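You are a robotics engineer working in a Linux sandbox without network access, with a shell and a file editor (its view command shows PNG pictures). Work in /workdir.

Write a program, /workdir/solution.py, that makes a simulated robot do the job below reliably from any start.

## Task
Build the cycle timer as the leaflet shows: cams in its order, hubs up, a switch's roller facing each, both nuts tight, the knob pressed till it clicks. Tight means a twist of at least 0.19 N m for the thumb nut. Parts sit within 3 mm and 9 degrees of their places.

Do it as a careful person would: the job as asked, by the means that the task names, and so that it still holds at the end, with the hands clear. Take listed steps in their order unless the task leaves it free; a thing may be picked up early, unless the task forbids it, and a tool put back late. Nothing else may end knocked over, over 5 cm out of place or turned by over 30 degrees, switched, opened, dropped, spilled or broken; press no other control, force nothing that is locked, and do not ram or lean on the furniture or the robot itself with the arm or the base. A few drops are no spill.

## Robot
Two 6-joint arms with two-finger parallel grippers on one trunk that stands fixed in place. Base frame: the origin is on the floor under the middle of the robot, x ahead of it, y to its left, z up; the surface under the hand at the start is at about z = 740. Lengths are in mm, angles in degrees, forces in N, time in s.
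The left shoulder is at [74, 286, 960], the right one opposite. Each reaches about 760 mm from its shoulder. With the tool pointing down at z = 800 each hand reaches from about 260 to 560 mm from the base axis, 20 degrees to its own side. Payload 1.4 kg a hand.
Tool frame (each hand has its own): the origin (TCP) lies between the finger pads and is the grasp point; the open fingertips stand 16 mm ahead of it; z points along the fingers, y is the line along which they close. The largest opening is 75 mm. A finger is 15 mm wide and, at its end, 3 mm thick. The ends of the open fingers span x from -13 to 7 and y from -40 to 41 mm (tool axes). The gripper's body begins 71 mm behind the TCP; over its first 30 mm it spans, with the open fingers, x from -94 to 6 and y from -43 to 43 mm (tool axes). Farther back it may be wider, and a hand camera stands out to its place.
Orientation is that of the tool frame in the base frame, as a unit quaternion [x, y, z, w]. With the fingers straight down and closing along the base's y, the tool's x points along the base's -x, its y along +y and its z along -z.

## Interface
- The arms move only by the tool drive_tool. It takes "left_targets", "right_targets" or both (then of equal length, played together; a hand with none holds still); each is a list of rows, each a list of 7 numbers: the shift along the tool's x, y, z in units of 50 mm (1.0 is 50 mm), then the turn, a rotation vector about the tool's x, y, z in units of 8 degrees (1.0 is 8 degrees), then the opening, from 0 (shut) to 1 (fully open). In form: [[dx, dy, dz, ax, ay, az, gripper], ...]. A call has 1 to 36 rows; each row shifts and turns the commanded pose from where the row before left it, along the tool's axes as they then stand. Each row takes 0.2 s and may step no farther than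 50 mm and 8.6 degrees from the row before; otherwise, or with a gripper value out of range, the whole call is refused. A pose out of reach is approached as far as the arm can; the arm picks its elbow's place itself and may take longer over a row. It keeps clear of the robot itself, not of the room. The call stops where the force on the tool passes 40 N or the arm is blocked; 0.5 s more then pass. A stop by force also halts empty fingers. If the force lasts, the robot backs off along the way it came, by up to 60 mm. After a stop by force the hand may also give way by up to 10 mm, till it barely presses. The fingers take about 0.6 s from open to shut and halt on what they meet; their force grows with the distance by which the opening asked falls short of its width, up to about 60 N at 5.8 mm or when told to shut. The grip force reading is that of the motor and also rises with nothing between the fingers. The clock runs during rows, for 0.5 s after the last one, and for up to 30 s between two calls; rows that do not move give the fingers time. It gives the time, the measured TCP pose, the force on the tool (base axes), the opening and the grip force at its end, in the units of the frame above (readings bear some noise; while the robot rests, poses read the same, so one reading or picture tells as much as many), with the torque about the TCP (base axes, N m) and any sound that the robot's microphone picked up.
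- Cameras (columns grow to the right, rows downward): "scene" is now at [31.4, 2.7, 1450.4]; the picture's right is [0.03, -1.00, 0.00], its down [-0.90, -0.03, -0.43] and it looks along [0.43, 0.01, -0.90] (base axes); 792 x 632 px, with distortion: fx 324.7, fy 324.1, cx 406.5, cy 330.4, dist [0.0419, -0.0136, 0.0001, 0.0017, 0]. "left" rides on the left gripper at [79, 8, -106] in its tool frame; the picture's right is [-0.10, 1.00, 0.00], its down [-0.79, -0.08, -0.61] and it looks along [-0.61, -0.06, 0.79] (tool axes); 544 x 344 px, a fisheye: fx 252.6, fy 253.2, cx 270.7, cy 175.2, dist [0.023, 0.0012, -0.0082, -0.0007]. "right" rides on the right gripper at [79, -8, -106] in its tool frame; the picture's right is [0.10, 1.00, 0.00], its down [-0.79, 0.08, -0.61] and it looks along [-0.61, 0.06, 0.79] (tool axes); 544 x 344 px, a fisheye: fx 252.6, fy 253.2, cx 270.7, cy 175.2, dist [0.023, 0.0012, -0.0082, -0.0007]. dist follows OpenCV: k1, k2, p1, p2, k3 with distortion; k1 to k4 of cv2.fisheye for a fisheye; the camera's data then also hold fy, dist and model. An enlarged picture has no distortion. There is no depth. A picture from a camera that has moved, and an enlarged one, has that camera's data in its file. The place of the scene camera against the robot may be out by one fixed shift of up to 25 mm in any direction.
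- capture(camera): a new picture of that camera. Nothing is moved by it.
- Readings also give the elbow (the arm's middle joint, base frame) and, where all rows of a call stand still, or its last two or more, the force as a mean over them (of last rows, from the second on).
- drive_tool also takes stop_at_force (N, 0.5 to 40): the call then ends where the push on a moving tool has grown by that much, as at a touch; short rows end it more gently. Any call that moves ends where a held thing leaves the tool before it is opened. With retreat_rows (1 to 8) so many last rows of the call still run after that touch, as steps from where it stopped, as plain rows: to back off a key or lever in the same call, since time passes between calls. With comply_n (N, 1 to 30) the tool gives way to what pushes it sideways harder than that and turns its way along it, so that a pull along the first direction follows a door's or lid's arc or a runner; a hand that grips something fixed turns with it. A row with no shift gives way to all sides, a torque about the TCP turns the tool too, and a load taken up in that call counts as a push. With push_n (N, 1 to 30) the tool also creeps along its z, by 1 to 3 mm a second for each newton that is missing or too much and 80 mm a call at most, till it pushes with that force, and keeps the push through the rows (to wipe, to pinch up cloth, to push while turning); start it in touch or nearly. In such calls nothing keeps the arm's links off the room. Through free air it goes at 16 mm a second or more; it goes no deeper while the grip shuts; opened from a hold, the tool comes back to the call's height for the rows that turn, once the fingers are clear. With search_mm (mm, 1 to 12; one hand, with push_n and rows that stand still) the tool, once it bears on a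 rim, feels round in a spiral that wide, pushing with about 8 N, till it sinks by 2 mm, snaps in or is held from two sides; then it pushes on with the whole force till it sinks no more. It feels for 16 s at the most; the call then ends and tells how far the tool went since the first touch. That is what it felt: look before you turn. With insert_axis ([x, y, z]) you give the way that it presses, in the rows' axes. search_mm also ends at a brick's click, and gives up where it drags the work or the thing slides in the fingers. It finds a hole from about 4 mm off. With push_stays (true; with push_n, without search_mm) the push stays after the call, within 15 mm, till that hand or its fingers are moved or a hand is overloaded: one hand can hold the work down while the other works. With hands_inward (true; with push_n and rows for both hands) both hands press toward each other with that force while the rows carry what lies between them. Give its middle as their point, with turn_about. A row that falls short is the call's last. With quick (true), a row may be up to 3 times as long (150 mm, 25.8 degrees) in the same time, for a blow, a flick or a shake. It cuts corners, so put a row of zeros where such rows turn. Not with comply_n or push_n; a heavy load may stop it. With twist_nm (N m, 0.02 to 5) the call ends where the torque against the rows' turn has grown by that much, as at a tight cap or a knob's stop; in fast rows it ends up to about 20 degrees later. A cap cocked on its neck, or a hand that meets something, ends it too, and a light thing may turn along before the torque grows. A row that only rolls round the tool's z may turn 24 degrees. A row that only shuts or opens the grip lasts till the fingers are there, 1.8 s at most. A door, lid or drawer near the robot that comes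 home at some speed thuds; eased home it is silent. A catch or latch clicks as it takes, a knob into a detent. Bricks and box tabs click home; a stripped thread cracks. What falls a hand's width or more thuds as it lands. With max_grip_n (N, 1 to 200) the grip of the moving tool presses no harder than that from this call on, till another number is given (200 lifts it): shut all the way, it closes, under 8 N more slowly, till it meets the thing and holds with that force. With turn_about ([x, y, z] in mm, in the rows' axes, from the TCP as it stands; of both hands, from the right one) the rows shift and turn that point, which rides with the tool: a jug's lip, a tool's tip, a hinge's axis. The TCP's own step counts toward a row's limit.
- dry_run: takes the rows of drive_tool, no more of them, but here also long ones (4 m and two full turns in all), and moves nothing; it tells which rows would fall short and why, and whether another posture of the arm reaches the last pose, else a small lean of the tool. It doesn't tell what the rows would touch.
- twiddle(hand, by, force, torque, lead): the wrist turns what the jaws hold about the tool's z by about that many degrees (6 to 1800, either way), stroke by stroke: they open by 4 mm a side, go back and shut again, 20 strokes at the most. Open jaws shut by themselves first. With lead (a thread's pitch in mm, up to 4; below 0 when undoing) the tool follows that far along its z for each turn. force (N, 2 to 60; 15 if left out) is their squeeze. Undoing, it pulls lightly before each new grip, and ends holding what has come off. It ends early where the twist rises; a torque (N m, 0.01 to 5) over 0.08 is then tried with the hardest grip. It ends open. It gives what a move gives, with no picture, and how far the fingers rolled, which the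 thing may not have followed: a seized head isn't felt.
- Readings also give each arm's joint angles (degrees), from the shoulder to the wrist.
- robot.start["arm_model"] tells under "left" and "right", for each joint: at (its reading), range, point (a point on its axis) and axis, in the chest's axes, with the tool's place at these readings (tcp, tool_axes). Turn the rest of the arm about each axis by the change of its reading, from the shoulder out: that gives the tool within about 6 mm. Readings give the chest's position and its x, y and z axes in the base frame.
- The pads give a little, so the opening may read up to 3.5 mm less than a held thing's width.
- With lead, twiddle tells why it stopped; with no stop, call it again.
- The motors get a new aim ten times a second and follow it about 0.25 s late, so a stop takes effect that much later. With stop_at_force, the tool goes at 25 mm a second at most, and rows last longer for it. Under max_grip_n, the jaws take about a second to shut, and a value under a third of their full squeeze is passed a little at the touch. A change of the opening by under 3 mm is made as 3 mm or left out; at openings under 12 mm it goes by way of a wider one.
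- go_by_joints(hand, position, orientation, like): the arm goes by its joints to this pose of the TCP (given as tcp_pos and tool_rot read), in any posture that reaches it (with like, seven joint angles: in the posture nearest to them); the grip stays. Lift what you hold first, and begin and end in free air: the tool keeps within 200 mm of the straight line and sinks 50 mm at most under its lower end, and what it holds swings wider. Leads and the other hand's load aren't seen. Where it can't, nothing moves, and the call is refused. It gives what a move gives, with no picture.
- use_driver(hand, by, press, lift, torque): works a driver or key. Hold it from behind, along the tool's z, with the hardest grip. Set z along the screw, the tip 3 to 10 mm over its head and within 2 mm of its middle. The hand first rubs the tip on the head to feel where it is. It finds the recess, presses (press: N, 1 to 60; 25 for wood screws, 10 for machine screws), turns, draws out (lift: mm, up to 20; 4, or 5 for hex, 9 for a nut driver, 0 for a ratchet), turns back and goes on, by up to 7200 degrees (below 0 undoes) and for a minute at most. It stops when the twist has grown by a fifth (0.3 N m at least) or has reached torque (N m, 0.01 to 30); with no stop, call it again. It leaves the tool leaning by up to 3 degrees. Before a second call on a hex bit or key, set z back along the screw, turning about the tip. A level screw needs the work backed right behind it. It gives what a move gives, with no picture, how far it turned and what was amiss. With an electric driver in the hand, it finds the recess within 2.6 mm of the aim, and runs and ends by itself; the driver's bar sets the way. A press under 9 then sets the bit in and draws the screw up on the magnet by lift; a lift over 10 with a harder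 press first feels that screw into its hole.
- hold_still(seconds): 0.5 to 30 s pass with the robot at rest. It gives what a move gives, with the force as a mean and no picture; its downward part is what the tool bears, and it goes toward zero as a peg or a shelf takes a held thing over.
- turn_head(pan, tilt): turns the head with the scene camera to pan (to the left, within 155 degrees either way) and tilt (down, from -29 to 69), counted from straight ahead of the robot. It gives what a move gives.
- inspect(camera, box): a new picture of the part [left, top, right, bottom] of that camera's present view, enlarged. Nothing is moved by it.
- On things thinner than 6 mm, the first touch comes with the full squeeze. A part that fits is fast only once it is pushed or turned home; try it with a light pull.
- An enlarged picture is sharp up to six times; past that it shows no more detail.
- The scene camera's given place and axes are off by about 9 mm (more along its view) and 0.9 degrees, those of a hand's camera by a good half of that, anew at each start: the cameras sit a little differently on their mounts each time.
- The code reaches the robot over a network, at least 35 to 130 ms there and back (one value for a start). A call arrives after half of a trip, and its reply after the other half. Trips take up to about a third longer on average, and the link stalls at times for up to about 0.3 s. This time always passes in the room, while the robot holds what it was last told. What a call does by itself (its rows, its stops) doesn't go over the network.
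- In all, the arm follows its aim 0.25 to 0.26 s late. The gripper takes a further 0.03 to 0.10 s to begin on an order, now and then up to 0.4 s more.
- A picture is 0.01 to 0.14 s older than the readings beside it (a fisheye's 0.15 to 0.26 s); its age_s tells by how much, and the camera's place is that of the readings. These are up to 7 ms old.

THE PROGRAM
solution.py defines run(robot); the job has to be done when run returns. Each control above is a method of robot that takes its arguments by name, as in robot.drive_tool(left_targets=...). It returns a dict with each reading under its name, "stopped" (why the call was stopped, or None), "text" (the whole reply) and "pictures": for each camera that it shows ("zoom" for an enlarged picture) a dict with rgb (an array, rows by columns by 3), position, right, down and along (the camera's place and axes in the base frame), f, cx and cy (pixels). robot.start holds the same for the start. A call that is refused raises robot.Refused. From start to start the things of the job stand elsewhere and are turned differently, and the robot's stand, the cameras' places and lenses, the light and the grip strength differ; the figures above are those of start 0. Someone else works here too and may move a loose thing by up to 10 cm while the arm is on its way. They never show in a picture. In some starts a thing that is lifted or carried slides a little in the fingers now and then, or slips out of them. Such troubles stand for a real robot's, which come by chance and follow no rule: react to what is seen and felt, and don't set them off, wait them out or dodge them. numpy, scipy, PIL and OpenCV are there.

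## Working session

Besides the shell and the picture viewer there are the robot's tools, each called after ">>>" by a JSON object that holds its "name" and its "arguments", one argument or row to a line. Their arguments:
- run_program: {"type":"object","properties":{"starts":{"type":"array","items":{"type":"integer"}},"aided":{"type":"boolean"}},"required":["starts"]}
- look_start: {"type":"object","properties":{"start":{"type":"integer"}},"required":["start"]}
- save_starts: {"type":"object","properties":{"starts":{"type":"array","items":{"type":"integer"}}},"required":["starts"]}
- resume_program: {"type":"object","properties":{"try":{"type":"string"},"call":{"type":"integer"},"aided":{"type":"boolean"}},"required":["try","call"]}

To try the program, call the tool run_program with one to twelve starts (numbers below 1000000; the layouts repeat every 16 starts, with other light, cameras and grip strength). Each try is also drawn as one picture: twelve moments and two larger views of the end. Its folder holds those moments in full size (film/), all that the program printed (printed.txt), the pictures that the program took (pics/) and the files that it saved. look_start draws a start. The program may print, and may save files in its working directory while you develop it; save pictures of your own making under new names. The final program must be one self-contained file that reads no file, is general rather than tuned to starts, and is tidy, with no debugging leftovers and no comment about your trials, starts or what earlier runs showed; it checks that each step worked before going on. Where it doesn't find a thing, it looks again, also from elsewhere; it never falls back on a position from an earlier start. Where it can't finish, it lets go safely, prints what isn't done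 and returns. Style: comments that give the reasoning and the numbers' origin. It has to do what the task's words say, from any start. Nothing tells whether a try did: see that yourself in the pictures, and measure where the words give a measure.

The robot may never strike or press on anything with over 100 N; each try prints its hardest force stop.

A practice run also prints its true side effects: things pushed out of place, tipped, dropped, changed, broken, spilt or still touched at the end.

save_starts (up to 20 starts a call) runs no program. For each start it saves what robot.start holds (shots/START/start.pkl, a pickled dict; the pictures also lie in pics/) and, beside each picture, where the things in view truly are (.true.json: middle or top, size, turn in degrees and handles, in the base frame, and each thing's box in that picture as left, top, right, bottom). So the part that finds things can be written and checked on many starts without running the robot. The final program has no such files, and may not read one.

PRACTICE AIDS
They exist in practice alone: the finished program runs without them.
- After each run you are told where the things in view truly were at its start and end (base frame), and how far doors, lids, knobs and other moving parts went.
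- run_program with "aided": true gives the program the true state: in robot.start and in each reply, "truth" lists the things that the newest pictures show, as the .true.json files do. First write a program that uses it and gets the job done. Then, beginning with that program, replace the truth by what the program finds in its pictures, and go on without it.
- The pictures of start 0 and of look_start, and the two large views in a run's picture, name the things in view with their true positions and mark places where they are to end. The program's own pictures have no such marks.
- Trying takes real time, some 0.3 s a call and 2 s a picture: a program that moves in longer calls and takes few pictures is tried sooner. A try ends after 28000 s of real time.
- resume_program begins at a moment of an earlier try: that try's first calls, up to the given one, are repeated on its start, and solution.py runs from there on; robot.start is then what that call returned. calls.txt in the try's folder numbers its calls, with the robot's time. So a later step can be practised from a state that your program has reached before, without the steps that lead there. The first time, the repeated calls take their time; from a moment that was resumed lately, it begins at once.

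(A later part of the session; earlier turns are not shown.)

```bash
cd /workdir; grep -n "" runs/025_start7/dbg.txt | awk -F: '{print}' | sed -n '/ 175  289.1/,/ 196 /p' | cut -c1-230 | head -60; echo ======; grep -n "STOPPED" runs/025_start9/dbg.txt | cut -c1-100
```

```text
175: 175  289.1 fit load white cam score 0.69 n 279 [ 0.05 -0.35 -0.47 -0.75  0.07  0.25]
176: 175  289.1 put down white cam [295.   195.   738.23] tilt 180 [-16.  24. 135.  21.   1. -61.]
177: 176  290.4 route (0, 0, 10, 10) 0.00
178: 180  297.5 TROUBLE the white cam could not be picked up 
179: 188  308.0 RECOVER white cam
180: 188  308.0 plan white cam left cost 0.4 90 (0, 0) [293.38 194.97] None
181: 189  309.8 route (0, 0, 7, 7) 0.00
182: 191  315.1 fit measure white cam score 0.74 n 334 misfit 0.17 spread [3.41 3.32 0.97 0.3  0.33 3.04]
183: 191  315.1 learn white cam left score 0.74 surprise 1.1 [-0.15 -1.14  0.21  0.62 -0.49 -0.17]
184: 193  319.5 settle [ 0.06 -0.1  -0.04 -0.02 -0.05 -0.07] droop [ 0.    0.08  0.05  0.07 -0.06 -0.01] at [-36.  18. 142.  17.   2.  99.]
185: 194  321.1 stroke 2.49 [-0.09  1.37 -0.06  0.13  0.08 -0.11] aim 1.98 [-2.1, -1.1, 7.8]
186: 194  321.1 pick off [ 0.05  0.79 -0.85 -0.14  0.04 -0.15]
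187: 195  322.0 STOPPED drive_tool stopped in row 1 (left hand): the force on the tool passed its limit at 40 N (the readings are from after the stop); the commanded pose is now the measured one | time: 322.0 left_tcp_pos: [298.0,
188: 195  322.0 TROUBLE the left arm was stopped: stopped in row 1 (left hand): the force on the tool passed its limit at 40 N (the readings are from after the stop); the commanded pose is now the measured one 
189: 195  322.0 ==== STEP 0 spacer _195 real 625 cpu 49
190: 195  322.0 LEAVING ^^^^^^^^
191:  File "solution.py", line 2314, in fetch
192:    if seen is not None and self.pick(arm, thing, grasp, seen):
193:                            ~~~~~~~~~^^^^^^^^^^^^^^^^^^^^^^^^^
194:  File "solution.py", line 2343, in pick
195:    arm.set_opening(0.)
196:    ~~~~~~~~~~~~~~~^^^^
197:  File "solution.py", line 1813, in set_opening
198:    self.drive([self.aim] * 2, max_grip_n=force)
199:    ~~~~~~~~~~^^^^^^^^^^^^^^^^^^^^^^^^^^^^^^^^^^
200:  File "solution.py", line 1708, in drive
201:    raise Trouble(f'the {self.side} arm was stopped: {reply["stopped"]}')
202:<run_path>.Trouble: the left arm was stopped: stopped in row 1 (left hand): the force on the tool passed its limit at 40 N (the readings are from after the stop); the commanded pose is now the measured one
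203:
204:During handling of the above exception, another exception occurred:
205:
206:Traceback (most recent call last):
207:  File "solution.py", line 2611, in run
208:    builder.build()
209:    ~~~~~~~~~~~~~^^
210:  File "solution.py", line 2724, in build
211:    dbg('TROUBLE', t, '' if isinstance(t, Trouble) else traceback.format_exc()[-500:]); dbg_checkpoint(self, '_%d' % DBG.n); self.recover(seat)
212:                                                                                        ~~~~~~~~~~~~~~^^^^^^^^^^^^^^^^^^^^^
213:  File "solution.py", line 2656, in dbg_checkpoint
214:    pickle.dump(st, open('ck%02d%s.pkl' % (17 - len(b.steps), label), 'wb'))
215:    ~~~~~~~~~~~^^^^^^^^^^^^^^^^^^^^^^^^^^^^^^^^^^^^^^^^^^^^^^^^^^^^^^^^^^^^^
216:AttributeError: Can't get local object 'build.<locals>.<lambda>'
217:
218: 207  337.6 route (0, 0, 6, 6) 0.00
219: 208  344.1 END steps left 17 real 654 cpu 49 
220: 208  344.1 state [ 1.29  0.67 -0.1   1.56 -2.01 -3.46 -0.14 -0.5   2.43  1.12 -0.11] [0. 0. 0. 0. 0. 0. 0. 0. 0. 0. 0.] [ 19.14   5.61   0.2    0.14  -0.55  -0.71 738.26]
======
72:  39   76.3 STOPPED drive_tool stopped in row 1 (left hand): the force on the tool passed its lim
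82:  51   91.2 STOPPED drive_tool stopped in row 1 (left hand): the force on the tool passed its lim
```

```bash
cd /workdir; cat src/p6_arm.py
```

```text
# ---------------------------------------------------------------------------- the arms

class Link:
    """The robot, with its newest readings."""

    def __init__(self, robot):
        self.robot, self.readings = robot, robot.start
        self.sounds = ''
        self.readings = dbg_start(robot)  # DEV

    def call(self, control, **arguments):
        try:
            reply = getattr(self.robot, control)(**arguments)
        except self.robot.Refused as refusal:
            raise Refusal(f'{control} was refused: {refusal}') from refusal
        dbg_call(control, arguments, reply)  # DEV
        if 'left_tcp_pos' in reply:
            self.readings = reply
        self.sounds += str(reply.get('heard') or '')
        return reply


def route(world, side, start, goal, points):
    """Waypoints for the joints. The way keeps a wide berth, which narrows only toward ends
    that are themselves near something."""
    obstacles = world.obstacles()

    def room(T):
        """To what is mapped, and to whatever may stand on the rest of the table."""
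        return np.array([min(obstacles.clearance(T, points), apply(T, points)[:, 2].min() - world.table),
                         max(T[2, 3] - world.table - 140, 75 - world.beyond(T[:2, 3]))])

    def rows(a, b):
        return max(norm(forward(side, a)[:3, 3] - forward(side, b)[:3, 3]) / 45, abs(a - b).max() / 8)

    def ways_out(q):
        T = world.tool(side, q)
        inward = (arm_base(side) - T[:3, 3])[:2]
        steps = ((40, 0), (90, 0), (140, 0), (200, 0), (50, 50), (120, 70), (190, 140), (40, -50), (150, -70))
        raised = world.joints(side, np.array([shift(*back * inward / norm(inward), up) @ T
                                              for up, back in steps]))
        return [q, *raised[joint_margin(raised) > 1]]

    @lru_cache(maxsize=None)
    def shortfall(a, b):
        worst = 0.
        for q in np.linspace(stops[a], stops[b], 2 + int(3 * rows(stops[a], stops[b]))):
            T = world.tool(side, q)
            berth = np.minimum(*(had - 2 + .25 * norm(T[:3, 3] - at) for had, at in ends))
            worst = max(worst, *(np.minimum(berth, 25) - room(T)))
        return worst
    ends = [(room(T), T[:3, 3]) for T in (world.tool(side, q) for q in (start, goal))]
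    outs, ins = ways_out(start), ways_out(goal)
    stops = outs + ins
    ways = [(0, i, len(outs) + j, len(outs)) for i in range(len(outs)) for j in range(len(ins))]
    ways.sort(key=lambda way: sum(rows(stops[a], stops[b]) for a, b in zip(way, way[1:])))
    for allowed in (0., 6., 14.):
        for way in ways:
            if all(shortfall(way[k], way[k + 1]) <= allowed for k in (0, 2, 1)):
                dbg('route', way, allowed)  # DEV
                return [stops[k] for k in dict.fromkeys(way)]
    raise Trouble(f'the {side} arm has no free way')


class Arm:
    """Moves one arm by its joints, whose friction decides where it ends up."""
    # How far each joint trails its aim, in degrees.
    LAG = np.array([.35, .9, .5, .45, .45, .4])
    # A dying shake leaves each joint near the middle of its friction band, and the tool
    # within a millimetre. Shoulder and elbow swing against each other to keep the height.
    SHAKE = np.outer([1.5, -1.2, 1, -.8, .65, -.5, .35, -.2, 0, 0], [.8, 1.2, -1, 1, -.9, .9])
    STIFFNESS = rad([80, 80, 80, 10, 10, 10])       # N m to the degree
    GRIP = 50.      # firm, as all the parts are solid, but the jaws still shut gently

    def __init__(self, link, world, side):
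        self.link, self.world, self.side = link, world, side
        self.lens = link.readings['pictures'][side]
        self.given_mount = inv(self.reading) @ View(self.lens, side).given_pose
        world.mounts[side] = self.given_mount
        self.aim = self.q
        self.droop = np.array([0, 0, .2, 0, 0, 0])      # where the joints settle, less their aims
        self.opening = 75.
        self.load, self.held = None, None       # the thing in the fingers, and its pose there
        self.parked = self.calibrated = False
        self.looks = 0

    def read(self, name):
        return self.link.readings[f'{self.side}_{name}']

    @property
    def reading(self):
        return pose(Rotation.from_quat(self.read('tool_rot')).as_matrix(), self.read('tcp_pos'))

    def joints_at(self, reading):
        """The pose is read more finely than the joints, but fails at a stretched elbow."""
        q = inverse(self.side, reading)
        return q if np.isfinite(q).all() else np.array(self.read('joint angles')[:6], float)

    @property
    def q(self):
        return self.joints_at(self.reading)

    @property
    def tool(self):
        return self.world.tool(self.side, self.q)

    def joints_for(self, T):
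        q = self.world.joints(self.side, T)
        if np.min(joint_margin(q)) < -1.5:
            raise Trouble(f'a pose is out of the {self.side} arm\'s reach')
        return q

    def points(self):
        """The hand and its load."""
        hand = hand_points(int(self.read('width') if self.load else self.opening))
        return np.vstack([hand, apply(self.held, part_points(self.load.kind))]) if self.load else hand

    def rows_to(self, q):
        """Rows that take the aim straight to q in joint space, each within the row's limits."""
        for count in range(1, 200):
            path = [forward(self.side, at) for at in np.linspace(self.aim, q, count + 1)]
            steps = np.array([untwist(inv(a) @ b) for a, b in zip(path, path[1:])])
            if norm(steps[:, :3], axis=1).max() < 48 and norm(steps[:, 3:], axis=1).max() < 8.3:
                break
        self.aim = np.array(q, float)
        return [[*step, self.opening / 75] for step in (steps / (50, 50, 50, 8, 8, 8)).tolist()]

    def drive(self, aims, may_stop=False, **options):
        """Plays the joints' aims; tells whether all of them were played."""
        rows = [row for q in aims for row in self.rows_to(q)]
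        for first in range(0, len(rows), 36):
            reply = self.link.call('drive_tool', **{f'{self.side}_targets': rows[first:first + 36]}, **options)
            if reply['stopped']:
                self.aim = self.q
                if may_stop and not self.has_lost_load():
                    return False
                raise Trouble(f'the {self.side} arm was stopped: {reply["stopped"]}')
        dbg_joints(self)  # DEV
        return True

    def has_lost_load(self):
        return self.load is not None and self.read('width') < 10       # the thinnest part is 18

    def confirm_aim(self):
        """Rows only add to the robot's aim, which is not told, and which shifts at a stop or
        under a grip on something fast. A move by joints sets it outright. If that is refused,
        the aim as reckoned has to do; it is off by a few millimetres at most."""
        q = self.q
        T = forward(self.side, q)
        with suppress(Refusal):
            reply = self.link.call('go_by_joints', hand=self.side, position=T[:3, 3].tolist(),
                                   orientation=Rotation.from_matrix(T[:3, :3]).as_quat().tolist())
            self.aim = q
            if reply['stopped']:
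                raise Trouble(f'the {self.side} arm was stopped: {reply["stopped"]}')

    def lead(self, q, motion):
        """The aim that brings the joints to q when they move that way."""
        return q - self.droop + self.LAG * np.tanh(motion / .25)

    def travel(self, q):
        self.confirm_aim()
        stops = route(self.world, self.side, self.q, q, self.points())
        self.parked = False
        self.drive(stops[1:-1] + [self.lead(q, q - stops[-2])] * 2)

    def glide(self, goal, step=15., **options):
        """Straight to the true pose goal. The first row is short, for the joints to break away."""
        start = self.tool
        move = untwist(inv(start) @ goal)
        count = int(max(norm(move[:3]) / step, norm(move[3:]) / 5)) + 1
        shares = np.r_[0, .25, 1:count + 1] / count
        path = self.joints_for(np.array([start @ twist(share * move) for share in shares]))
        aims = self.lead(path[1:], np.diff(path, axis=0) / np.diff(shares)[:, None])
        return self.drive([*aims, aims[-1]], **options)

    def settle(self, q):
        self.drive(q - self.droop + self.SHAKE)
        dbg('settle', self.q - q, 'droop', self.droop, 'at', q.round())  # DEV
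        self.droop += .35 * np.clip(self.q - q, -.5, .5)

    def shoulder_turn(self, q, drop):
        """The turn of the shoulder alone that lowers the tool by so much."""
        reach = norm((forward(self.side, q)[:3, 3] - arm_base(self.side))[:2]) - 20
        return np.array([0, deg(drop / reach), 0, 0, 0, 0])

    def poise(self, goal, above):
        """Settles where a stroke of the shoulder leads to the goal."""
        q = self.joints_for(goal)
        self.settle(q - self.shoulder_turn(q, above))

    def stroke(self, drop, lean=0.):
        """Goes down from a settled pose. Friction holds the other joints exactly where they
        are, which no move of them all could match. The shoulder goes on by lean degrees."""
        turn = self.shoulder_turn(self.q, drop) + (0, lean, 0, 0, 0, 0)
        aims = np.tile(self.aim, (5, 1))
        aims[:, 1] = self.lead(self.q + np.outer([.25, .5, .75, 1, 1], turn), 10 * turn)[:, 1]
        before = self.q  # DEV
        self.drive(aims, may_stop=True)
        dbg('stroke', turn[1], self.q - before, 'aim', self.aim[1] - self.q[1], self.read('force'))  # DEV

    def orbit(self, axis, grip, start, end, **options):
        """Turns the hand about the z of axis; grip is its pose in those axes at yaw 0."""
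        yaws = np.linspace(start, end, int(abs(end - start) / 7.5) + 2)
        path = self.joints_for(np.array([axis @ pose(rz(yaw)) @ grip for yaw in yaws]))
        aims = self.lead(path, np.gradient(path, axis=0))
        return self.drive([*aims, aims[-1]], **options)

    def loaded(self, q, force):
        """The aim past q at which fingertips that are held up there press straight down: each
        joint takes its share. Merely aiming lower would also push them sideways."""
        heights = [apply(forward(self.side, q + d), PAD[1])[2] for d in np.vstack([np.zeros(6), .01 * np.eye(6)])]
        torques = force * deg(heights[0] - np.array(heights[1:])) / .01 / 1000
        return self.lead(q, torques) + torques / self.STIFFNESS

    def bear_down(self, q, force):
        aim = self.loaded(q, force)
        return self.drive([(self.aim + aim) / 2, aim, aim], may_stop=True)

    def drag(self, way, force):
        """Moves the fingertips level by way while they press down."""
        shares = np.linspace(0, 1, int(norm(way) / 6) + 2)
        path = self.joints_for(np.array([shift(*share * way) @ self.tool for share in shares]))
        aims = np.array([self.loaded(q, force) for q in path]) + self.LAG * np.tanh(np.gradient(path, axis=0) / .25)
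        return self.drive([aims[0], *aims, aims[-1]], may_stop=True)

    def wiggle(self, goal, radius, turn=0.):
        """Circles about a goal that is blocked, in a widening spiral, to let a hole find its
        pin. The shoulder keeps leaning on it."""
        phases = np.arange(0, 1081, 45)
        sizes = np.linspace(.3, 1, len(phases))
        path = self.joints_for(np.array([goal] + [
            shift(*goal[:3, 3] + size * radius * rz(phase)[0]) @ pose(rz(size * turn * np.sin(rad(.7 * phase)))
                                                                      @ goal[:3, :3])
            for phase, size in zip(phases, sizes)] + [goal]))
        motion = 8 * np.diff(path, axis=0)
        motion[:, 1] = 1
        return self.drive(self.lead(path[1:], motion), may_stop=True)

    def set_opening(self, opening, force=GRIP):
        self.opening = opening
        self.drive([self.aim] * 2, max_grip_n=force)

    def look(self, points):
        """An enlarged picture of the points. Boxes under 90 pixels would show no more."""
        uv = to_pixels(self.lens, apply(inv(self.tool @ self.world.mounts[self.side]), points))
        size = np.array(self.lens['rgb'].shape[1::-1])
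        low, high = np.clip(uv.min(0) - 6, 0, size), np.clip(uv.max(0) + 6, 0, size)
        half = np.minimum(max(45, (high - low).max() / 2), size / 2)
        centre = np.clip((low + high) / 2, half, size - half)
        reply = self.link.call('inspect', camera=self.side,
                               box=np.r_[centre - half, centre + half].astype(int).tolist())
        view = View(reply['pictures']['zoom'], self.side, width=self.read('width'))
        view.q = self.joints_at(view.given_pose @ inv(self.given_mount))
        return view

    def park(self):
        """Folded away to its own side, out of the other arm's way and the head camera's."""
        if not self.parked:
            q = np.array([95. * SIDE[self.side], -10, 100, 80, 0, 0])
            if self.world.frame.mapped:
                self.travel(q)
            else:       # at the start the hands are above everything
                self.drive([q, q])
            self.parked = True

    def find_mount(self):
        """The camera sits some millimetres off its given place; the fingers show where."""
        shape = fingers_shape(round(self.read('width'), 1))
        view = self.look(apply(self.tool, shape.points[shape.points[:, 2] > -25]))
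        fits = [fit_shape(shape, inv(self.given_mount) @ shift(*offset), view, (), (8, 8, 8, .3, .3, .3), 5.)
                for offset in product((0, -8, 8), repeat=3)]
        fit = max(fits, key=lambda fit: fit.score)
        dbg_fit('fingers', view, shape, fit, (), untwist(inv(self.given_mount) @ inv(fit.T)))  # DEV
        if fit.score > .5:
            self.world.mounts[self.side] = inv(fit.T)
        return fit.score > .5
```

```bash
cd /workdir; cat src/p4_map.py
```

```text
# ---------------------------------------------------------------------------- the map

class Thing:
    def __init__(self, name, slot):
        self.name, self.slot = name, slot       # slot: where the filter keeps its x, y and yaw
        self.kind = kind = KINDS.get(name)
        self.mapped = False     # it stands on the table at its place in the map
        self.seat = None        # its pose in the frame's axes, once it is fitted
        self.target = None      # the one that it is being fitted to
        self.stance = shift(z=kind.rest if kind else 0.)        # its height and lean over the table
        self.turn_is_sure = self.has_fallen = False
        self.last_seen = None   # the pose at which it went missing
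        self.not_at = []        # places where a closer look did not bear out a sighting

    @property
    def rest(self):
        return self.stance[2, 3]

    def lose(self, T, falling=False):
        self.mapped, self.seat, self.last_seen = False, None, T
        self.has_fallen |= falling
        self.not_at = [] if falling else self.not_at + [T[:2, 3]]

    def may_be(self, kind, T):
        """Whether a sighting can be of this thing. One that has misled twice is not believed again."""
        return (kind in (self.kind.upright.lies if self.has_fallen else [self.kind])
                and sum(norm(T[:2, 3] - xy) < 12 for xy in self.not_at[-6:]) < 2)


class World:
    """One Kalman filter for where the things stand and for what is wrong with the readings.

    For each arm it holds six joint offsets, the sag of shoulder and elbow and a shift of
    the base; then the head camera's error, the table's height and each thing's x, y, yaw.
    """
    ARM, SCENE, TABLE = {'left': 0, 'right': 11}, 22, 28
    # What the model leaves over in one picture: the gears' play, and the edge fit's own bias.
    PLAY = {'scene': (.5, .5, 1, .1, .1, .1), 'left': (.8, .8, .8, .25, .25, .25)}
    PLAY['right'] = PLAY['left']

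    def __init__(self):
        names = ['leaflet'] + [name for name, kind in KINDS.items() for _ in range(kind.count)]
        self.leaflet, *self.things = [Thing(name, 29 + 3 * i) for i, name in enumerate(names)]
        self.platform = Thing('platform', 0)
        self.frame = self.named('frame')[0]
        spread = [2, 2, 2, 2.5, 2.5, 4, 1, 1, 2, 2, 2] * 2 + [15, 15, 20, 1, 1, 1, 4]
        self.P = np.diag(np.square(spread + [1.] * 3 * len(names)))
        self.x = np.zeros(len(self.P))
        self.x[self.TABLE] = 740.
        self.mounts = {}        # each hand's camera in its tool axes
        self.sticks = []        # the poses of the plate's two sticks
        self.found_at = []      # places that are known to be on the table

    def named(self, name):
        return [thing for thing in self.things if thing.name == name]

    @property
    def table(self):
        return self.x[self.TABLE]

    def beyond(self, xy):
        """How far places lie outside the hull of those at which things were found."""
        hull = ConvexHull(self.found_at).equations
        return (xy @ hull[:, :2].T + hull[:, 2]).max(-1)

    def joint_errors(self, side, q, x):
        errors = x[self.ARM[side]:][:11]
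        upper, fore, _ = np.sin(link_angles(np.moveaxis(q, -1, 0)))
        sag = np.zeros_like(q)
        sag[..., 1], sag[..., 2] = errors[6] * (upper + fore) / 1.5, errors[7] * fore
        return errors[:6] + sag

    def tool(self, side, q, x=None):
        """Where the tool truly is when the joints read q."""
        x = self.x if x is None else x
        base = x[self.ARM[side] + 8:][:3]
        return shift(*base) @ forward(side, q + self.joint_errors(side, q, x))

    def joints(self, side, T):
        """What the joints have to read for the tool to be truly at T (or a stack of them)."""
        true = inverse(side, shift(*-self.x[self.ARM[side] + 8:][:3]) @ T)
        return true - self.joint_errors(side, true - self.joint_errors(side, true, self.x), self.x)

    def camera(self, view, x=None):
        x = self.x if x is None else x
        if view.camera == 'scene':
            return view.given_pose @ twist(x[self.SCENE:][:6])
        return self.tool(view.camera, view.q, x) @ self.mounts[view.camera]

    def place(self, thing, x=None):
        x = self.x if x is None else x
        if thing is self.platform:
            return PLATFORM
        if thing.seat is not None:
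            return self.place(self.frame, x) @ thing.seat
        px, py, yaw = x[thing.slot:][:3]
        if thing is self.leaflet:
            return leaflet_pose(px, py, yaw, x[self.TABLE])
        return pose(rz(yaw), (px, py, x[self.TABLE])) @ thing.stance

    def put(self, thing, T, spread=(40, 40, 30)):
        """Forgets where the thing was; it is now about at T."""
        own = slice(thing.slot, thing.slot + 3)
        self.x[own] = *T[:2, 3], yaw_of(T) + (90 if thing is self.leaflet else 0)
        self.P[own, :] = self.P[:, own] = 0
        self.P[own, own] = np.diag(np.square(spread))
        thing.mapped = True

    def lay(self, thing, kind, view, fit):
        """Maps a part that has fallen. It lies flat on the table, unless the picture shows it
        higher or more tilted than the error of a fit accounts for."""
        camera = self.camera(view)
        T, eye = camera @ fit.T, camera[:3, 3]
        if T[2, 3] - self.table < .025 * norm(fit.T[:3, 3]) and tilt_of(T) < 7:
            T = pose(rz(yaw_of(T)), eye + (T[:3, 3] - eye) * (eye[2] - self.table) / (eye[2] - T[2, 3]))
        thing.kind = kind
        thing.stance = pose(rz(-yaw_of(T)) @ T[:3, :3], (0, 0, max(0, round(T[2, 3] - self.table, 1))))
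        self.put(thing, T)

    def linearise(self, view, thing, x):
        """The thing in the camera's axes, and how that moves (in its own) with the state."""
        T = inv(self.camera(view, x)) @ self.place(thing, x)
        own = range(self.SCENE, self.TABLE) if view.camera == 'scene' else range(
            self.ARM[view.camera], self.ARM[view.camera] + 11)
        H = np.zeros((6, len(x)))
        for i in [*own, self.TABLE, *range(thing.slot, thing.slot + 3)]:
            nudged = x.copy()
            nudged[i] += .01
            H[:, i] = untwist(inv(self.camera(view, nudged) @ T) @ self.place(thing, nudged)) / .01
        swing = np.stack([untwist(inv(T) @ twist(d) @ T) / .01 for d in .01 * np.eye(6)], 1)
        noise = swing @ np.diag(np.square(self.PLAY[view.camera])) @ swing.T
        return T, H, noise

    def expect(self, view, thing):
        """Where the picture should show the thing, and the spread of that."""
        T, H, noise = self.linearise(view, thing, self.x)
        return T, np.sqrt(np.diag(H @ self.P @ H.T + noise))

    def learn(self, view, thing, fit):
        """Takes in a fit, unless it is at odds with a thing that stands on the table."""
        size = thing.kind.radius if thing.kind else 200.
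        pixel = norm(fit.T[:3, 3]) / view.f
        # Edges are found a third of a pixel too far in or out, which reads as range and tilt.
        ray = fit.T[:3, :3].T @ fit.T[:3, 3] * (.3 * pixel + .05) / size
        bias = np.diag(np.square([.2, .2, .2] + [deg((.5 * pixel + .15) / size)] * 3))
        bias[:3, :3] += np.outer(ray, ray)
        x = self.x
        for _ in range(3):
            T, H, noise = self.linearise(view, thing, x)
            S = H @ self.P @ H.T + noise + bias + np.linalg.inv(fit.info + 1e-4 * np.eye(6))
            miss = untwist(inv(T) @ fit.T) + H @ (x - self.x)
            gain = self.P @ H.T @ np.linalg.inv(S)
            x = self.x + gain @ miss
        surprise = np.sqrt(miss @ np.linalg.solve(S, miss))
        dbg('learn', thing.name, view.camera, 'score %.2f surprise %.1f' % (fit.score, surprise), miss)  # DEV
        if surprise > 7:
            return False
        self.x, self.P = x, self.P - gain @ S @ gain.T
        self.P = (self.P + self.P.T) / 2
        return True

    def obstacles(self, without=None):
        """All that the hand has to keep off, but for one thing."""
        frame = self.place(self.frame)
        boxes = [box(PLATFORM @ shift(z=-66), PLATFORM_HALF + (3, 8), 72),
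                 box(self.place(self.leaflet) @ shift(0, LEAFLET_HEIGHT / 2, -40),
                     (LEAFLET_WIDTH / 2, LEAFLET_HEIGHT / 2), 42),
                 box(frame @ shift(z=-BASE_HEIGHT), (82, 42), BASE_HEIGHT),
                 box(frame @ shift(SHAFT_X), (0, 0), SHAFT_TOP, 5),
                 box(frame @ shift(6, 33), (0, 0), 7.3, 4.5),
                 box(frame @ shift(-8, 31) @ pose(rz(8)), (10, 2.2), 5.5)]
        for side, sign in SIDE.items():
            boxes += [box(shift(*arm_base(side)[:2], 850), (0, 0), 160, 55),
                      box(frame @ shift(sign * POSTS_X), (0, 0), POSTS_TOP, 5.5),
                      box(frame @ shift(sign * POSTS_X), (0, 0), STUDS_TOP, 3),
                      box(frame @ shift(PINS_X, sign * PINS_Y), (0, 0), PINS_TOP, 2)]
        boxes += [box(stick, (4, 26), 12) for stick in self.sticks]
        for thing in self.things:
            if thing not in (without, self.frame) and (thing.mapped or thing.seat is not None):
                kind, low, high = thing.kind, thing.kind.outline.min(0), thing.kind.outline.max(0)
                if len(kind.outline) == 4:
                    boxes.append(box(self.place(thing) @ shift(*(low + high) / 2), (high - low) / 2, kind.height))
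                else:
                    boxes.append(box(self.place(thing), (0, 0), kind.height, kind.radius))
        return Obstacles(boxes, self.table)


# ---------------------------------------------------------------------------- keeping clear

def box(foot, half, height, rounding=0.):
    """An upright box with rounded sides; with no half sizes, a cylinder."""
    return foot @ shift(z=height / 2), (*half, height / 2), rounding


class Obstacles:
    def __init__(self, boxes, table):
        self.table = table
        self.backs = np.array([inv(centre) for centre, _, _ in boxes])
        self.halves = np.array([half for _, half, _ in boxes])
        self.roundings = np.array([rounding for _, _, rounding in boxes])

    def distances(self, points, which=slice(None)):
        """From each box to each point."""
        backs = self.backs[which]
        out = abs(points @ backs[:, :3, :3].transpose(0, 2, 1) + backs[:, None, :3, 3])
        out -= self.halves[which, None]
        x, y, z = np.moveaxis(out, -1, 0)
        side = np.hypot(np.maximum(x, 0), np.maximum(y, 0)) + np.minimum(np.maximum(x, y), 0)
        side -= self.roundings[which, None]
        return np.hypot(np.maximum(side, 0), np.maximum(z, 0)) + np.minimum(np.maximum(side, z), 0)

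    def clearance(self, T, points):
        """How far the points, given in the axes of T, stay off all boxes (30 at most)."""
        placed = apply(T, points)
        probes = self.distances(placed[::16])       # no point is 45 mm from the nearest probe
        near = np.flatnonzero(probes.min(1) < 75)
        return min(30., self.distances(placed, near).min()) if len(near) else 30.


@lru_cache(maxsize=None)
def hand_points(*openings):
    """Points on the hand, in tool axes, close enough together to catch a pin between them."""
    def line(corners, gap):
        shape = Shape(0., gap)
        shape.edge(corners)
        return np.vstack([corners[0], shape.points])

    def slab(xs, ys, z):
        return np.array([[x, y, z] for x in xs for y in ys], float)
    finger = [line([[7, 0, 16], [-5.7, 0, 16], [-26.3, 0, -10], [-48.8, 2, -33], [-94, 3, -56]], 4),
              line([[7, 3, 16], [-5.7, 3, 16], [-26.3, 7.7, -10], [-48.8, 17, -33], [-94, 24, -56]], 4),
              line([[-37, 6, -21], [-48.8, 9, -33], [-94, 13, -56]], 5),
              line([[7, 3, 16], [7, 7.7, -11], [7, 19.7, -40], [7, 25, -60], [7, 25, -70]], 4),
              line([[-4, 4, 10], [-8, 7.7, -11], [-12, 19.7, -40], [-15, 25, -60]], 5),
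              line([[-28, 14, -25], [-32, 19.7, -40], [-40, 25, -60]], 5)]
    finger = np.vstack([np.vstack(finger) + (0, opening / 2, 0) for opening in openings])
    across = np.arange(-45, 46, 7.5)
    return np.vstack([finger, finger * (1, -1, 1),
                      slab(np.arange(-94, -40, 7.5), across, -56),      # the fingers' racks
                      slab(np.arange(-38, 8, 7.5), across, -69),
                      slab((-94, -60, -25, 7), (-45, 45), -85),
                      *(level(arc(radius, count=12, at=(-44, 0)), z)    # motors and wrist
                        for radius, z in ((32, -105), (32, -130), (38, -160), (48, -200), (48, -245))),
                      *(slab((25, 50), (-14, 14), z) for z in (-130, -145)),        # camera
                      *(slab((65, 85, 108), (-28, 0, 28), z) for z in (-96, -120, -148))])


def part_points(kind):
    shape = Shape(0., 6.)
    shape.edge(level(kind.outline, 0), True)
    return np.vstack([shape.points, shape.points + (0, 0, kind.height), [[0, 0, 0]]])
```

```bash
cd /workdir; grep "STOPPED" runs/025_start7/dbg.txt | cut -c1-900; echo; sed -n 55,90p runs/025_start9/dbg.txt | cut -c1-420; sed -n 194,196p runs/025_start7/calls.txt | cut -c1-400; grep -E "stroke|pick off|grip" runs/025_start7/dbg.txt | tail -12 | cut -c1-200
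```

```text
 195  322.0 STOPPED drive_tool stopped in row 1 (left hand): the force on the tool passed its limit at 40 N (the readings are from after the stop); the commanded pose is now the measured one | time: 322.0 left_tcp_pos: [298.0, 190.0, 758.6] left_tool_rot: [0.923, 0.384, 0.023, 0.001] left_force: [-0.7, -0.1, 2.3] left_mean force: [-3.1, -0.79, 11.84] left_ft_torque: [-0.11, -0.01, 0.01] left_width: 45.9 left_grasp_force: 0.1 left_joint angles: [35.7, 19.4, 0.0, 141.5, 17.7, 92.2, -99.1] l

  26   56.9 fit measure blue cam score 0.80 n 326 misfit 0.14 spread [2.91 3.04 1.66 0.41 0.35 2.15]
  26   56.9 learn blue cam left score 0.80 surprise 1.5 [ 3.88 -0.32  0.4   0.51  0.14  0.33]
  26   56.9 plan switch left cost 125.5 180 (0, 0) [292.71 215.17] [295. 195.]
  27   58.1 route (0, 0, 7, 6) 0.00
  29   60.9 fit measure switch score 0.08 n 268 misfit 1.80 spread [2.37 4.11 2.37 0.6  0.35 1.41]
  29   60.9 fit measure switch score 0.13 n 247 misfit 1.81 spread [2.37 4.11 2.37 0.6  0.35 1.41]
  30   62.1 route (0, 0, 9, 9) 0.00
  32   65.5 fit spot switch score 0.78 n 276 0.67 [237.59 260.96 738.79] -96.92 lie 180
  32   65.5 learn switch left score 0.78 surprise 0.3 [ 0.   -0.    1.11  0.11  0.   -0.  ]
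  32   65.5 plan switch left cost 125.5 0 (0, 0) [237.55 261.11] [295. 195.]
  33   67.2 route (0, 0, 4, 4) 0.00
  34   69.8 TEXT drive_tool left hand out of reach, approached as far as the arm can: row 10 (row 10: the arm would meet the robot's body; short by 4.0 mm and 2.0 degrees)
  35   69.8 fit measure switch score 0.69 n 273 misfit 0.23 spread [2.35 3.71 2.27 0.63 0.38 1.16]
  35   69.8 learn switch left score 0.69 surprise 0.9 [ 1.38  1.71 -0.6   0.46 -0.29  0.11]
  37   73.9 settle [ 0.07 -0.26 -1.04  1.32  0.09 -2.01] droop [0.  0.  0.2 0.  0.  0. ] at [-26.  11. 154.  15.   0.  72.]
  38   75.5 stroke 3.22 [ 0.26  2.56 -0.13  0.33 -0.09  0.09] aim 1.65 [-0.8, -1.0, 6.3]
  38   75.5 pick off [ 0.36  0.64 -2.18  0.57  0.21 -2.25]
  39   76.3 STOPPED drive_tool stopped in row 1 (left hand): the force on the tool passed its limit at 40 N (the readings are from after the stop); the commanded pose is now the measured one | time: 76.3 left_tcp_pos: [234.0, 264.5, 755.7] left_tool_rot: [0.743, 0.669, -0.007, -0.025] left_force: [0.3, 0.2, 0.7] left_mean force: [-1.93, -1.63, 8.28] left_ft_torque: [-0.01, 0.0, 0.01] left_width: 45.4 left_grasp_force
  39   76.3 TROUBLE the left arm was stopped: stopped in row 1 (left hand): the force on the tool passed its limit at 40 N (the readings are from after the stop); the commanded pose is now the measured one 
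  44   82.3 RECOVER switch
  44   82.3 plan switch left cost 2.9 0 (0, 0) [237.46 260.52] None
  45   83.2 route (0, 0, 9, 9) 0.00
  47   84.7 fit measure switch score 0.69 n 274 misfit 0.20 spread [1.41 1.55 1.32 0.47 0.35 0.55]
  47   84.7 learn switch left score 0.69 surprise 3.2 [ 0.05  0.27 -0.69 -0.04 -0.22  2.28]
  49   88.8 settle [-0.13  0.38 -0.19 -0.09  0.06 -0.07] droop [ 0.02 -0.09  0.03  0.17  0.03 -0.17] at [-25.  11. 153.  15.   0.  71.]
  50   90.3 stroke 3.24 [ 0.04  1.83 -1.15  1.39  0.11 -0.05] aim 2.27 [-0.1, -2.9, 18.2]
  50   90.3 pick off [-1.77  4.94 -2.73 -0.06  0.16 -0.02]
  51   91.2 STOPPED drive_tool stopped in row 1 (left hand): the force on the tool passed its limit at 40 N (the readings are from after the stop); the commanded pose is now the measured one | time: 91.2 left_tcp_pos: [233.3, 261.9, 756.1] left_tool_rot: [0.742, 0.669, -0.007, -0.03] left_force: [-3.3, -1.9, 7.1] left_mean force: [-1.39, -3.13, 20.04] left_ft_torque: [-0.2, -0.05, -0.13] left_width: 40.1 left_grasp_f
  51   91.2 TROUBLE the left arm was stopped: stopped in row 1 (left hand): the force on the tool passed its limit at 40 N (the readings are from after the stop); the commanded pose is now the measured one 
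  51   91.2 ==== STEP 0 spacer _51 real 208 cpu 33
  51   91.2 LEAVING ^^^^^^^^
  File "solution.py", line 2314, in fetch
    if seen is not None and self.pick(arm, thing, grasp, seen):
                            ~~~~~~~~~^^^^^^^^^^^^^^^^^^^^^^^^^
  File "solution.py", line 2343, in pick
    arm.set_opening(0.)
194 321.1 s drive_tool
195 322.0 s drive_tool
196 322.8 s go_by_joints
 144  244.5 stroke 2.54 [-0.04  1.7  -0.46  0.46 -0.01  0.03] aim 1.60 [-0.3, 2.0, 7.9]
 144  244.5 pick off [-0.31 -1.64 -0.07 -0.18  0.1   0.11]
 145  246.2 grip 36.00 37.24 46.90
 158  265.0 stroke 2.54 [-0.13  1.72 -0.46  0.53  0.06 -0.16] aim 1.62 [-0.2, 2.6, 9.8]
 158  265.0 pick off [ 0.14 -0.45 -0.07 -0.23 -0.07 -0.04]
 159  266.5 grip 36.00 37.24 46.40
 172  286.2 stroke 2.52 [ 0.15  1.78 -0.14  0.16 -0.15  0.01] aim 1.56 [-0.7, -0.3, 4.8]
 172  286.2 pick off [-0.11 -0.81 -0.14 -0.23  0.18 -0.12]
 173  287.7 grip 36.00 37.24 47.20
 194  321.1 stroke 2.49 [-0.09  1.37 -0.06  0.13  0.08 -0.11] aim 1.98 [-2.1, -1.1, 7.8]
 194  321.1 pick off [ 0.05  0.79 -0.85 -0.14  0.04 -0.15]
    self.drive([self.aim] * 2, max_grip_n=force)
```

```bash
cd /workdir; for f in runs/0*/dbg.txt; do grep -B1 "STOPPED" $f | grep -v "^--" | paste - - | sed "s#^#$(basename $(dirname $f)) #" | awk '{s=""; for(i=1;i<=NF && i<=34;i++) s=s" "$i; print s}' | cut -c1-220; done | tail -40; echo; cat runs/02[0-5]*/dbg.txt | grep -c "pick off"; ls runs/025_start7
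```

```text
 012_start1 114 207.4 engaged [ 1.37 -0.25 79.37 -0.28 -0.94 -0.14] depth 9.2 [-1.1, 1.0, 0.3] 116 211.5 STOPPED drive_tool stopped in row 12 (left hand): the force on the tool changed by as
 015_start1 409 698.0 route (0, 2, 11, 10) 0.00 410 703.3 STOPPED drive_tool stopped in row 18 (left hand): the held thing left the tool; the commanded pose is now the measured one |
 015_start1 423 719.3 route (0, 3, 8, 8) 0.00 424 722.9 STOPPED drive_tool stopped in row 7 (left hand): the held thing left the tool; the commanded pose is now the measured one |
 016_start1 486 813.8 ==== STEP 13 thumb nut on real 1655 cpu 6 487 853.4 STOPPED twiddle the arm has no room for the strokes | time: 853.4 left_tcp_pos: [387.7, 200.5, 861.9] left_tool_rot: [0.918,
 017_start1 551 1008.1 gripped [-0.43 0.16 -3.5 0.33 0.37 0.23] 23.60 28.00 [0.01, -0.11, -0.04] 552 1015.3 STOPPED drive_tool stopped in row 21 (left hand): the held thing left the tool; the commanded pose
 018_start1 493 821.5 fit seat thumb nut score 0.88 n 223 [ 0.08 -0.15 6.14 -0.01 0.2 -0.08] [np.float64(0.17), np.float64(0.88), np.float64(0.88), np.float64(0.88)] 496 827.1 STOPPED drive_tool stopped in row 5 (left ha
 018_start1 500 830.7 fit seat thumb nut score 0.85 n 227 [ 0.08 -0.13 6.19 -0.13 0.26 -0. ] [np.float64(0.18), np.float64(0.19), np.float64(0.85), np.float64(0.85)] 502 835.3 STOPPED drive_tool stopped in row 5 (left ha
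 018_start1 506 839.4 fit seat thumb nut score 0.86 n 227 [ 0.11 -0.09 6.08 -0.05 0.27 0.04] [np.float64(0.18), np.float64(0.85), np.float64(0.86), np.float64(0.85)] 508 842.6 STOPPED drive_tool stopped in row 3 (left ha
 018_start1 512 845.8 fit seat thumb nut score 0.85 n 227 [ 0.19 -0.04 6.02 -0.11 0.32 -0.03] [np.float64(0.19), np.float64(0.85), np.float64(0.85), np.float64(0.85)] 514 849.8 STOPPED drive_tool stopped in row 5 (left h
 018_start1 518 853.4 fit seat thumb nut score 0.86 n 227 [ 0.1 -0.14 6.05 -0.09 0.22 -0.05] [np.float64(0.2), np.float64(0.86), np.float64(0.86), np.float64(0.86)] 520 856.9 STOPPED drive_tool stopped in row 3 (left han
 018_start1 524 860.1 fit seat thumb nut score 0.84 n 227 [ 0.06 -0.13 6. -0.07 0.29 -0.02] [np.float64(0.17), np.float64(0.84), np.float64(0.84), np.float64(0.84)] 526 863.4 STOPPED drive_tool stopped in row 4 (left han
 018_start1 530 866.6 fit seat thumb nut score 0.86 n 227 [ 0.14 -0.1 6.01 -0.11 0.31 -0.02] [np.float64(0.18), np.float64(0.86), np.float64(0.86), np.float64(0.86)] 532 870.0 STOPPED drive_tool stopped in row 3 (left ha
 018_start1 536 873.2 fit seat thumb nut score 0.85 n 227 [ 0.09 -0.15 6.01 0.01 0.23 -0.02] [np.float64(0.17), np.float64(0.85), np.float64(0.85), np.float64(0.85)] 538 876.7 STOPPED drive_tool stopped in row 3 (left ha
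 018_start1 542 879.9 fit seat thumb nut score 0.84 n 227 [ 0.08 -0.14 6.04 0.03 0.32 -0. ] [np.float64(0.17), np.float64(0.83), np.float64(0.84), np.float64(0.84)] 544 883.7 STOPPED drive_tool stopped in row 4 (left han
 018_start1 548 887.1 fit seat thumb nut score 0.85 n 228 [ 0.08 -0.13 6. -0.11 0.21 0.02] [np.float64(0.17), np.float64(0.85), np.float64(0.85), np.float64(0.85)] 550 890.2 STOPPED drive_tool stopped in row 3 (left hand
 018_start1 564 931.6 fit seat thumb nut score 0.84 n 228 [ 0.08 -0.11 4.67 -0.06 0.27 0. ] [np.float64(0.17), np.float64(0.84), np.float64(0.84), np.float64(0.14)] 566 935.0 STOPPED drive_tool stopped in row 4 (left han
 018_start1 570 938.4 fit seat thumb nut score 0.85 n 228 [ 0.08 -0.13 4.57 -0. 0.28 -0.1 ] [np.float64(0.18), np.float64(0.85), np.float64(0.85), np.float64(0.15)] 572 942.6 STOPPED drive_tool stopped in row 4 (left han
 018_start1 576 946.1 fit seat thumb nut score 0.84 n 228 [ 0.07 -0.11 4.57 -0.03 0.27 0.01] [np.float64(0.18), np.float64(0.84), np.float64(0.84), np.float64(0.14)] 578 949.4 STOPPED drive_tool stopped in row 3 (left ha
 018_start1 582 952.7 fit seat thumb nut score 0.84 n 228 [ 0.07 -0.12 4.6 -0.02 0.23 -0.08] [np.float64(0.18), np.float64(0.84), np.float64(0.84), np.float64(0.15)] 584 956.0 STOPPED drive_tool stopped in row 3 (left ha
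 018_start1 715 1179.0 route (0, 3, 6, 6) 0.00 716 1181.0 STOPPED drive_tool stopped in row 6 (left hand): the force on the tool passed its limit at 48 N (the readings are from
 022_start34 902 1630.9 stroke 1.50 [ 0.1 1.15 -0.57 -0.26 -0.11 -0.13] aim 1.22 [-6.0, 0.8, 1.4] 903 1633.0 STOPPED drive_tool stopped in row 8 (left hand): the force on the tool passed its
 022_start34 927 1679.3 stroke 1.50 [-0.08 0.43 -0.11 -0.5 0.1 -0. ] aim 2.00 [-3.4, -0.1, 2.2] 928 1681.4 STOPPED drive_tool stopped in row 8 (left hand): the force on the tool passed its
 022_start34 965 1753.4 stroke 1.49 [-0.04 0.83 0.22 -0.65 -0.02 0.04] aim 1.39 [-5.6, 0.1, 2.7] 966 1755.5 STOPPED drive_tool stopped in row 8 (left hand): the force on the tool passed its limit
 022_start36 86 134.6 turn cost 3.74 short 1.00 87 135.5 STOPPED go_by_joints stopped (left hand): the held thing left the tool; the commanded pose is now the measured one | time: 135.5 left_tcp_pos: [338.5,
 022_start36 518 771.0 route (0, 2, 6, 6) 0.00 519 774.9 STOPPED drive_tool stopped in row 12 (right hand): the held thing left the tool; the commanded pose is now the measured one |
 022_start36 631 946.8 route (0, 2, 8, 7) 0.00 632 951.8 STOPPED drive_tool stopped in row 19 (left hand): the held thing left the tool; the commanded pose is now the measured one |
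 022_start43 599 1015.1 fit seat thumb nut score 0.86 n 212 [ 0.26 -0.24 1.3 0.65 -0.02 -0.07] [0.86 0.86 0.86 0.12 0.11 0.16 0.16 0.25] 601 1022.4 STOPPED drive_tool stopped in row 20
 022_start43 1002 1599.1 fit seat thumb nut score 0.85 n 212 [ 0.12 -0.09 1.46 0.52 -0.37 -0.09] [0.85 0.85 0.85 0.84 0.2 0.2 0.22 0.18] 1004 1606.5 STOPPED drive_tool stopped in row 22
 024_start51 501 724.0 route (0, 0, 9, 8) 0.00 502 726.1 STOPPED drive_tool stopped in row 5 (left hand): the held thing left the tool; the commanded pose is now the measured one |
 024_start55 483 711.6 grip 33.30 34.00 46.90 484 713.4 STOPPED drive_tool stopped in row 5 (right hand): the held thing left the tool; the commanded pose is now the measured one | time: 713.4
 024_start61 218 322.5 route (0, 3, 11, 10) 0.00 220 328.0 STOPPED drive_tool stopped in row 6 (left hand): the force on the tool passed its limit at 40 N (the readings are from
 024_start63 623 980.2 route (0, 4, 7, 6) 0.00 624 981.8 STOPPED drive_tool stopped in row 5 (left hand): the held thing left the tool; the commanded pose is now the measured one |
 025_start7 194 321.1 pick off [ 0.05 0.79 -0.85 -0.14 0.04 -0.15] 195 322.0 STOPPED drive_tool stopped in row 1 (left hand): the force on the tool passed its limit at 40 N (the
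 025_start9 38 75.5 pick off [ 0.36 0.64 -2.18 0.57 0.21 -2.25] 39 76.3 STOPPED drive_tool stopped in row 1 (left hand): the force on the tool passed its limit at 40 N (the
 025_start9 50 90.3 pick off [-1.77 4.94 -2.73 -0.06 0.16 -0.02] 51 91.2 STOPPED drive_tool stopped in row 1 (left hand): the force on the tool passed its limit at 40 N (the readings

558
calls.txt
ck00.pkl
ck00_195.pkl
dbg.txt
film
film.png
joints.npy
ov
pics
printed.txt
solution.py
views.pkl
```

```bash
cd /workdir; cat src/p1_geometry.py | sed -n 1,161p
```

```text
"""Builds the cycle timer.

The head camera finds the parts and reads the cams' order off the leaflet. The arms'
readings are some millimetres and degrees off, so every grasp and every fit is aimed with
the hand's camera, by laying edge models of the parts over its pictures. A part that the
fitting arm cannot take the right way round is first set down where it can.

Lengths are in mm, angles in degrees, forces in N. Poses are 4 x 4 matrices.
"""
from contextlib import suppress
from copy import copy
from functools import lru_cache
from itertools import permutations, product
from types import SimpleNamespace

import cv2
import numpy as np
from scipy.spatial import ConvexHull
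from scipy.spatial.transform import Rotation


class Trouble(Exception):
    """A step did not work out; the text says which."""


class Refusal(Trouble):
    """The robot would not do it, and nothing has moved."""


# The last two come of a picture or a pose that leaves nothing to reckon with.
MISHAPS = Trouble, ValueError, cv2.error


# ---------------------------------------------------------------------------- geometry

rad, deg, norm = np.radians, np.degrees, np.linalg.norm


def rx(angle):
    c, s = np.cos(rad(angle)), np.sin(rad(angle))
    return np.array([[1, 0, 0], [0, c, -s], [0, s, c]])


def ry(angle):
    c, s = np.cos(rad(angle)), np.sin(rad(angle))
    return np.array([[c, 0, s], [0, 1, 0], [-s, 0, c]])


def rz(angle):
    c, s = np.cos(rad(angle)), np.sin(rad(angle))
    return np.array([[c, -s, 0], [s, c, 0], [0, 0, 1]])


def pose(R=None, p=(0, 0, 0)):
    T = np.eye(4)
    if R is not None:
        T[:3, :3] = R
    T[:3, 3] = p
    return T


def shift(x=0., y=0., z=0.):
    return pose(None, (x, y, z))


def inv(T):
    return pose(T[:3, :3].T, -T[:3, :3].T @ T[:3, 3])


def apply(T, points):
    return np.asarray(points) @ T[:3, :3].T + T[:3, 3]


def rotvec(R):
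    return Rotation.from_matrix(R[:3, :3]).as_rotvec(degrees=True)


def twist(d):
    """The pose of a shift d[:3] and a rotation vector d[3:]."""
    return pose(cv2.Rodrigues(rad(np.asarray(d[3:], float)))[0], d[:3])


def untwist(T):
    return np.r_[T[:3, 3], rotvec(T)]


def wrap(angle):
    return (angle + 180) % 360 - 180


def yaw_of(T):
    return deg(np.arctan2(T[1, 0], T[0, 0]))


def tilt_of(T):
    return deg(np.arccos(np.clip(T[2, 2], -1, 1)))


def nearest_rotation(M):
    U, _, V = np.linalg.svd(M)
    return U @ V


def pointing_down(yaw, pitch=0., roll=0.):
    """The tool's orientation; with yaw 0 its camera is on the robot's side, and a
    positive pitch tips the fingers away from the camera."""
    return rz(yaw) @ ry(180 - pitch) @ rx(roll)


# ---------------------------------------------------------------------------- kinematics
# The links are those of robot.start["arm_model"], written out so that the inverse is in
# closed form. q is: base, shoulder, elbow, wrist pitch, wrist swing, roll.

SIDE = {'left': 1, 'right': -1}
UPPER_ARM, FOREARM, WRIST, ELBOW_BEND = 264., 252.2, 74., 13.76
WRIST_TO_TCP = np.array([44., 0, 166.3])
Q_LOW = np.array([-148., -88, 2, -88, -88, -118])
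Q_HIGH = np.array([148., 118, 175, 88, 88, 118])


def arm_base(side):
    return np.array([60., 300 * SIDE[side], 960])


def link_angles(q):
    return rad([q[1], q[1] + q[2] - ELBOW_BEND, q[1] + q[2] + q[3]])


def forward(side, q):
    a, links, turn = link_angles(q), np.array([UPPER_ARM, FOREARM, WRIST]), rz(q[0])
    wrist = arm_base(side) + turn @ [20 + links @ np.sin(a), 0, links @ np.cos(a)]
    R = turn @ ry(q[1] + q[2] + q[3]) @ rx(-q[4]) @ rz(q[5])
    return pose(R, wrist + R @ WRIST_TO_TCP)


def inverse(side, T):
    """Joint angles for one pose or a stack of poses; NaN where out of reach."""
    R = T[..., :3, :3]
    wrist = T[..., :3, 3] - R @ WRIST_TO_TCP - arm_base(side)
    base = np.arctan2(wrist[..., 1], wrist[..., 0])
    c, s = np.cos(base)[..., None], np.sin(base)[..., None]
    ahead, across = c * R[..., 0, :] + s * R[..., 1, :], c * R[..., 1, :] - s * R[..., 0, :]
    pitch = np.arctan2(ahead[..., 2], R[..., 2, 2]) % (2 * np.pi)
    out = np.hypot(wrist[..., 0], wrist[..., 1]) - 20 - WRIST * np.sin(pitch)
    up = wrist[..., 2] - WRIST * np.cos(pitch)
    k = (out ** 2 + up ** 2 - UPPER_ARM ** 2 - FOREARM ** 2) / (2 * UPPER_ARM * FOREARM)
    bend = np.arccos(np.where(abs(k) <= 1, k, np.nan))
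    shoulder = np.arctan2(out, up) - np.arctan2(FOREARM * np.sin(bend),
                                                UPPER_ARM + FOREARM * np.cos(bend))
    elbow = bend + rad(ELBOW_BEND)
    return deg(np.stack([base, shoulder, elbow, pitch - shoulder - elbow,
                         np.arcsin(np.clip(across[..., 2], -1, 1)),
                         np.arctan2(across[..., 0], across[..., 1])], -1))


def joint_margin(q):
    """Degrees to the nearest joint limit; the stretched elbow counts as one."""
    room = np.minimum(np.minimum(q - Q_LOW, Q_HIGH - q).min(-1), (q[..., 2] - ELBOW_BEND - 8) / 3)
    return np.nan_to_num(room, nan=-90.)
```

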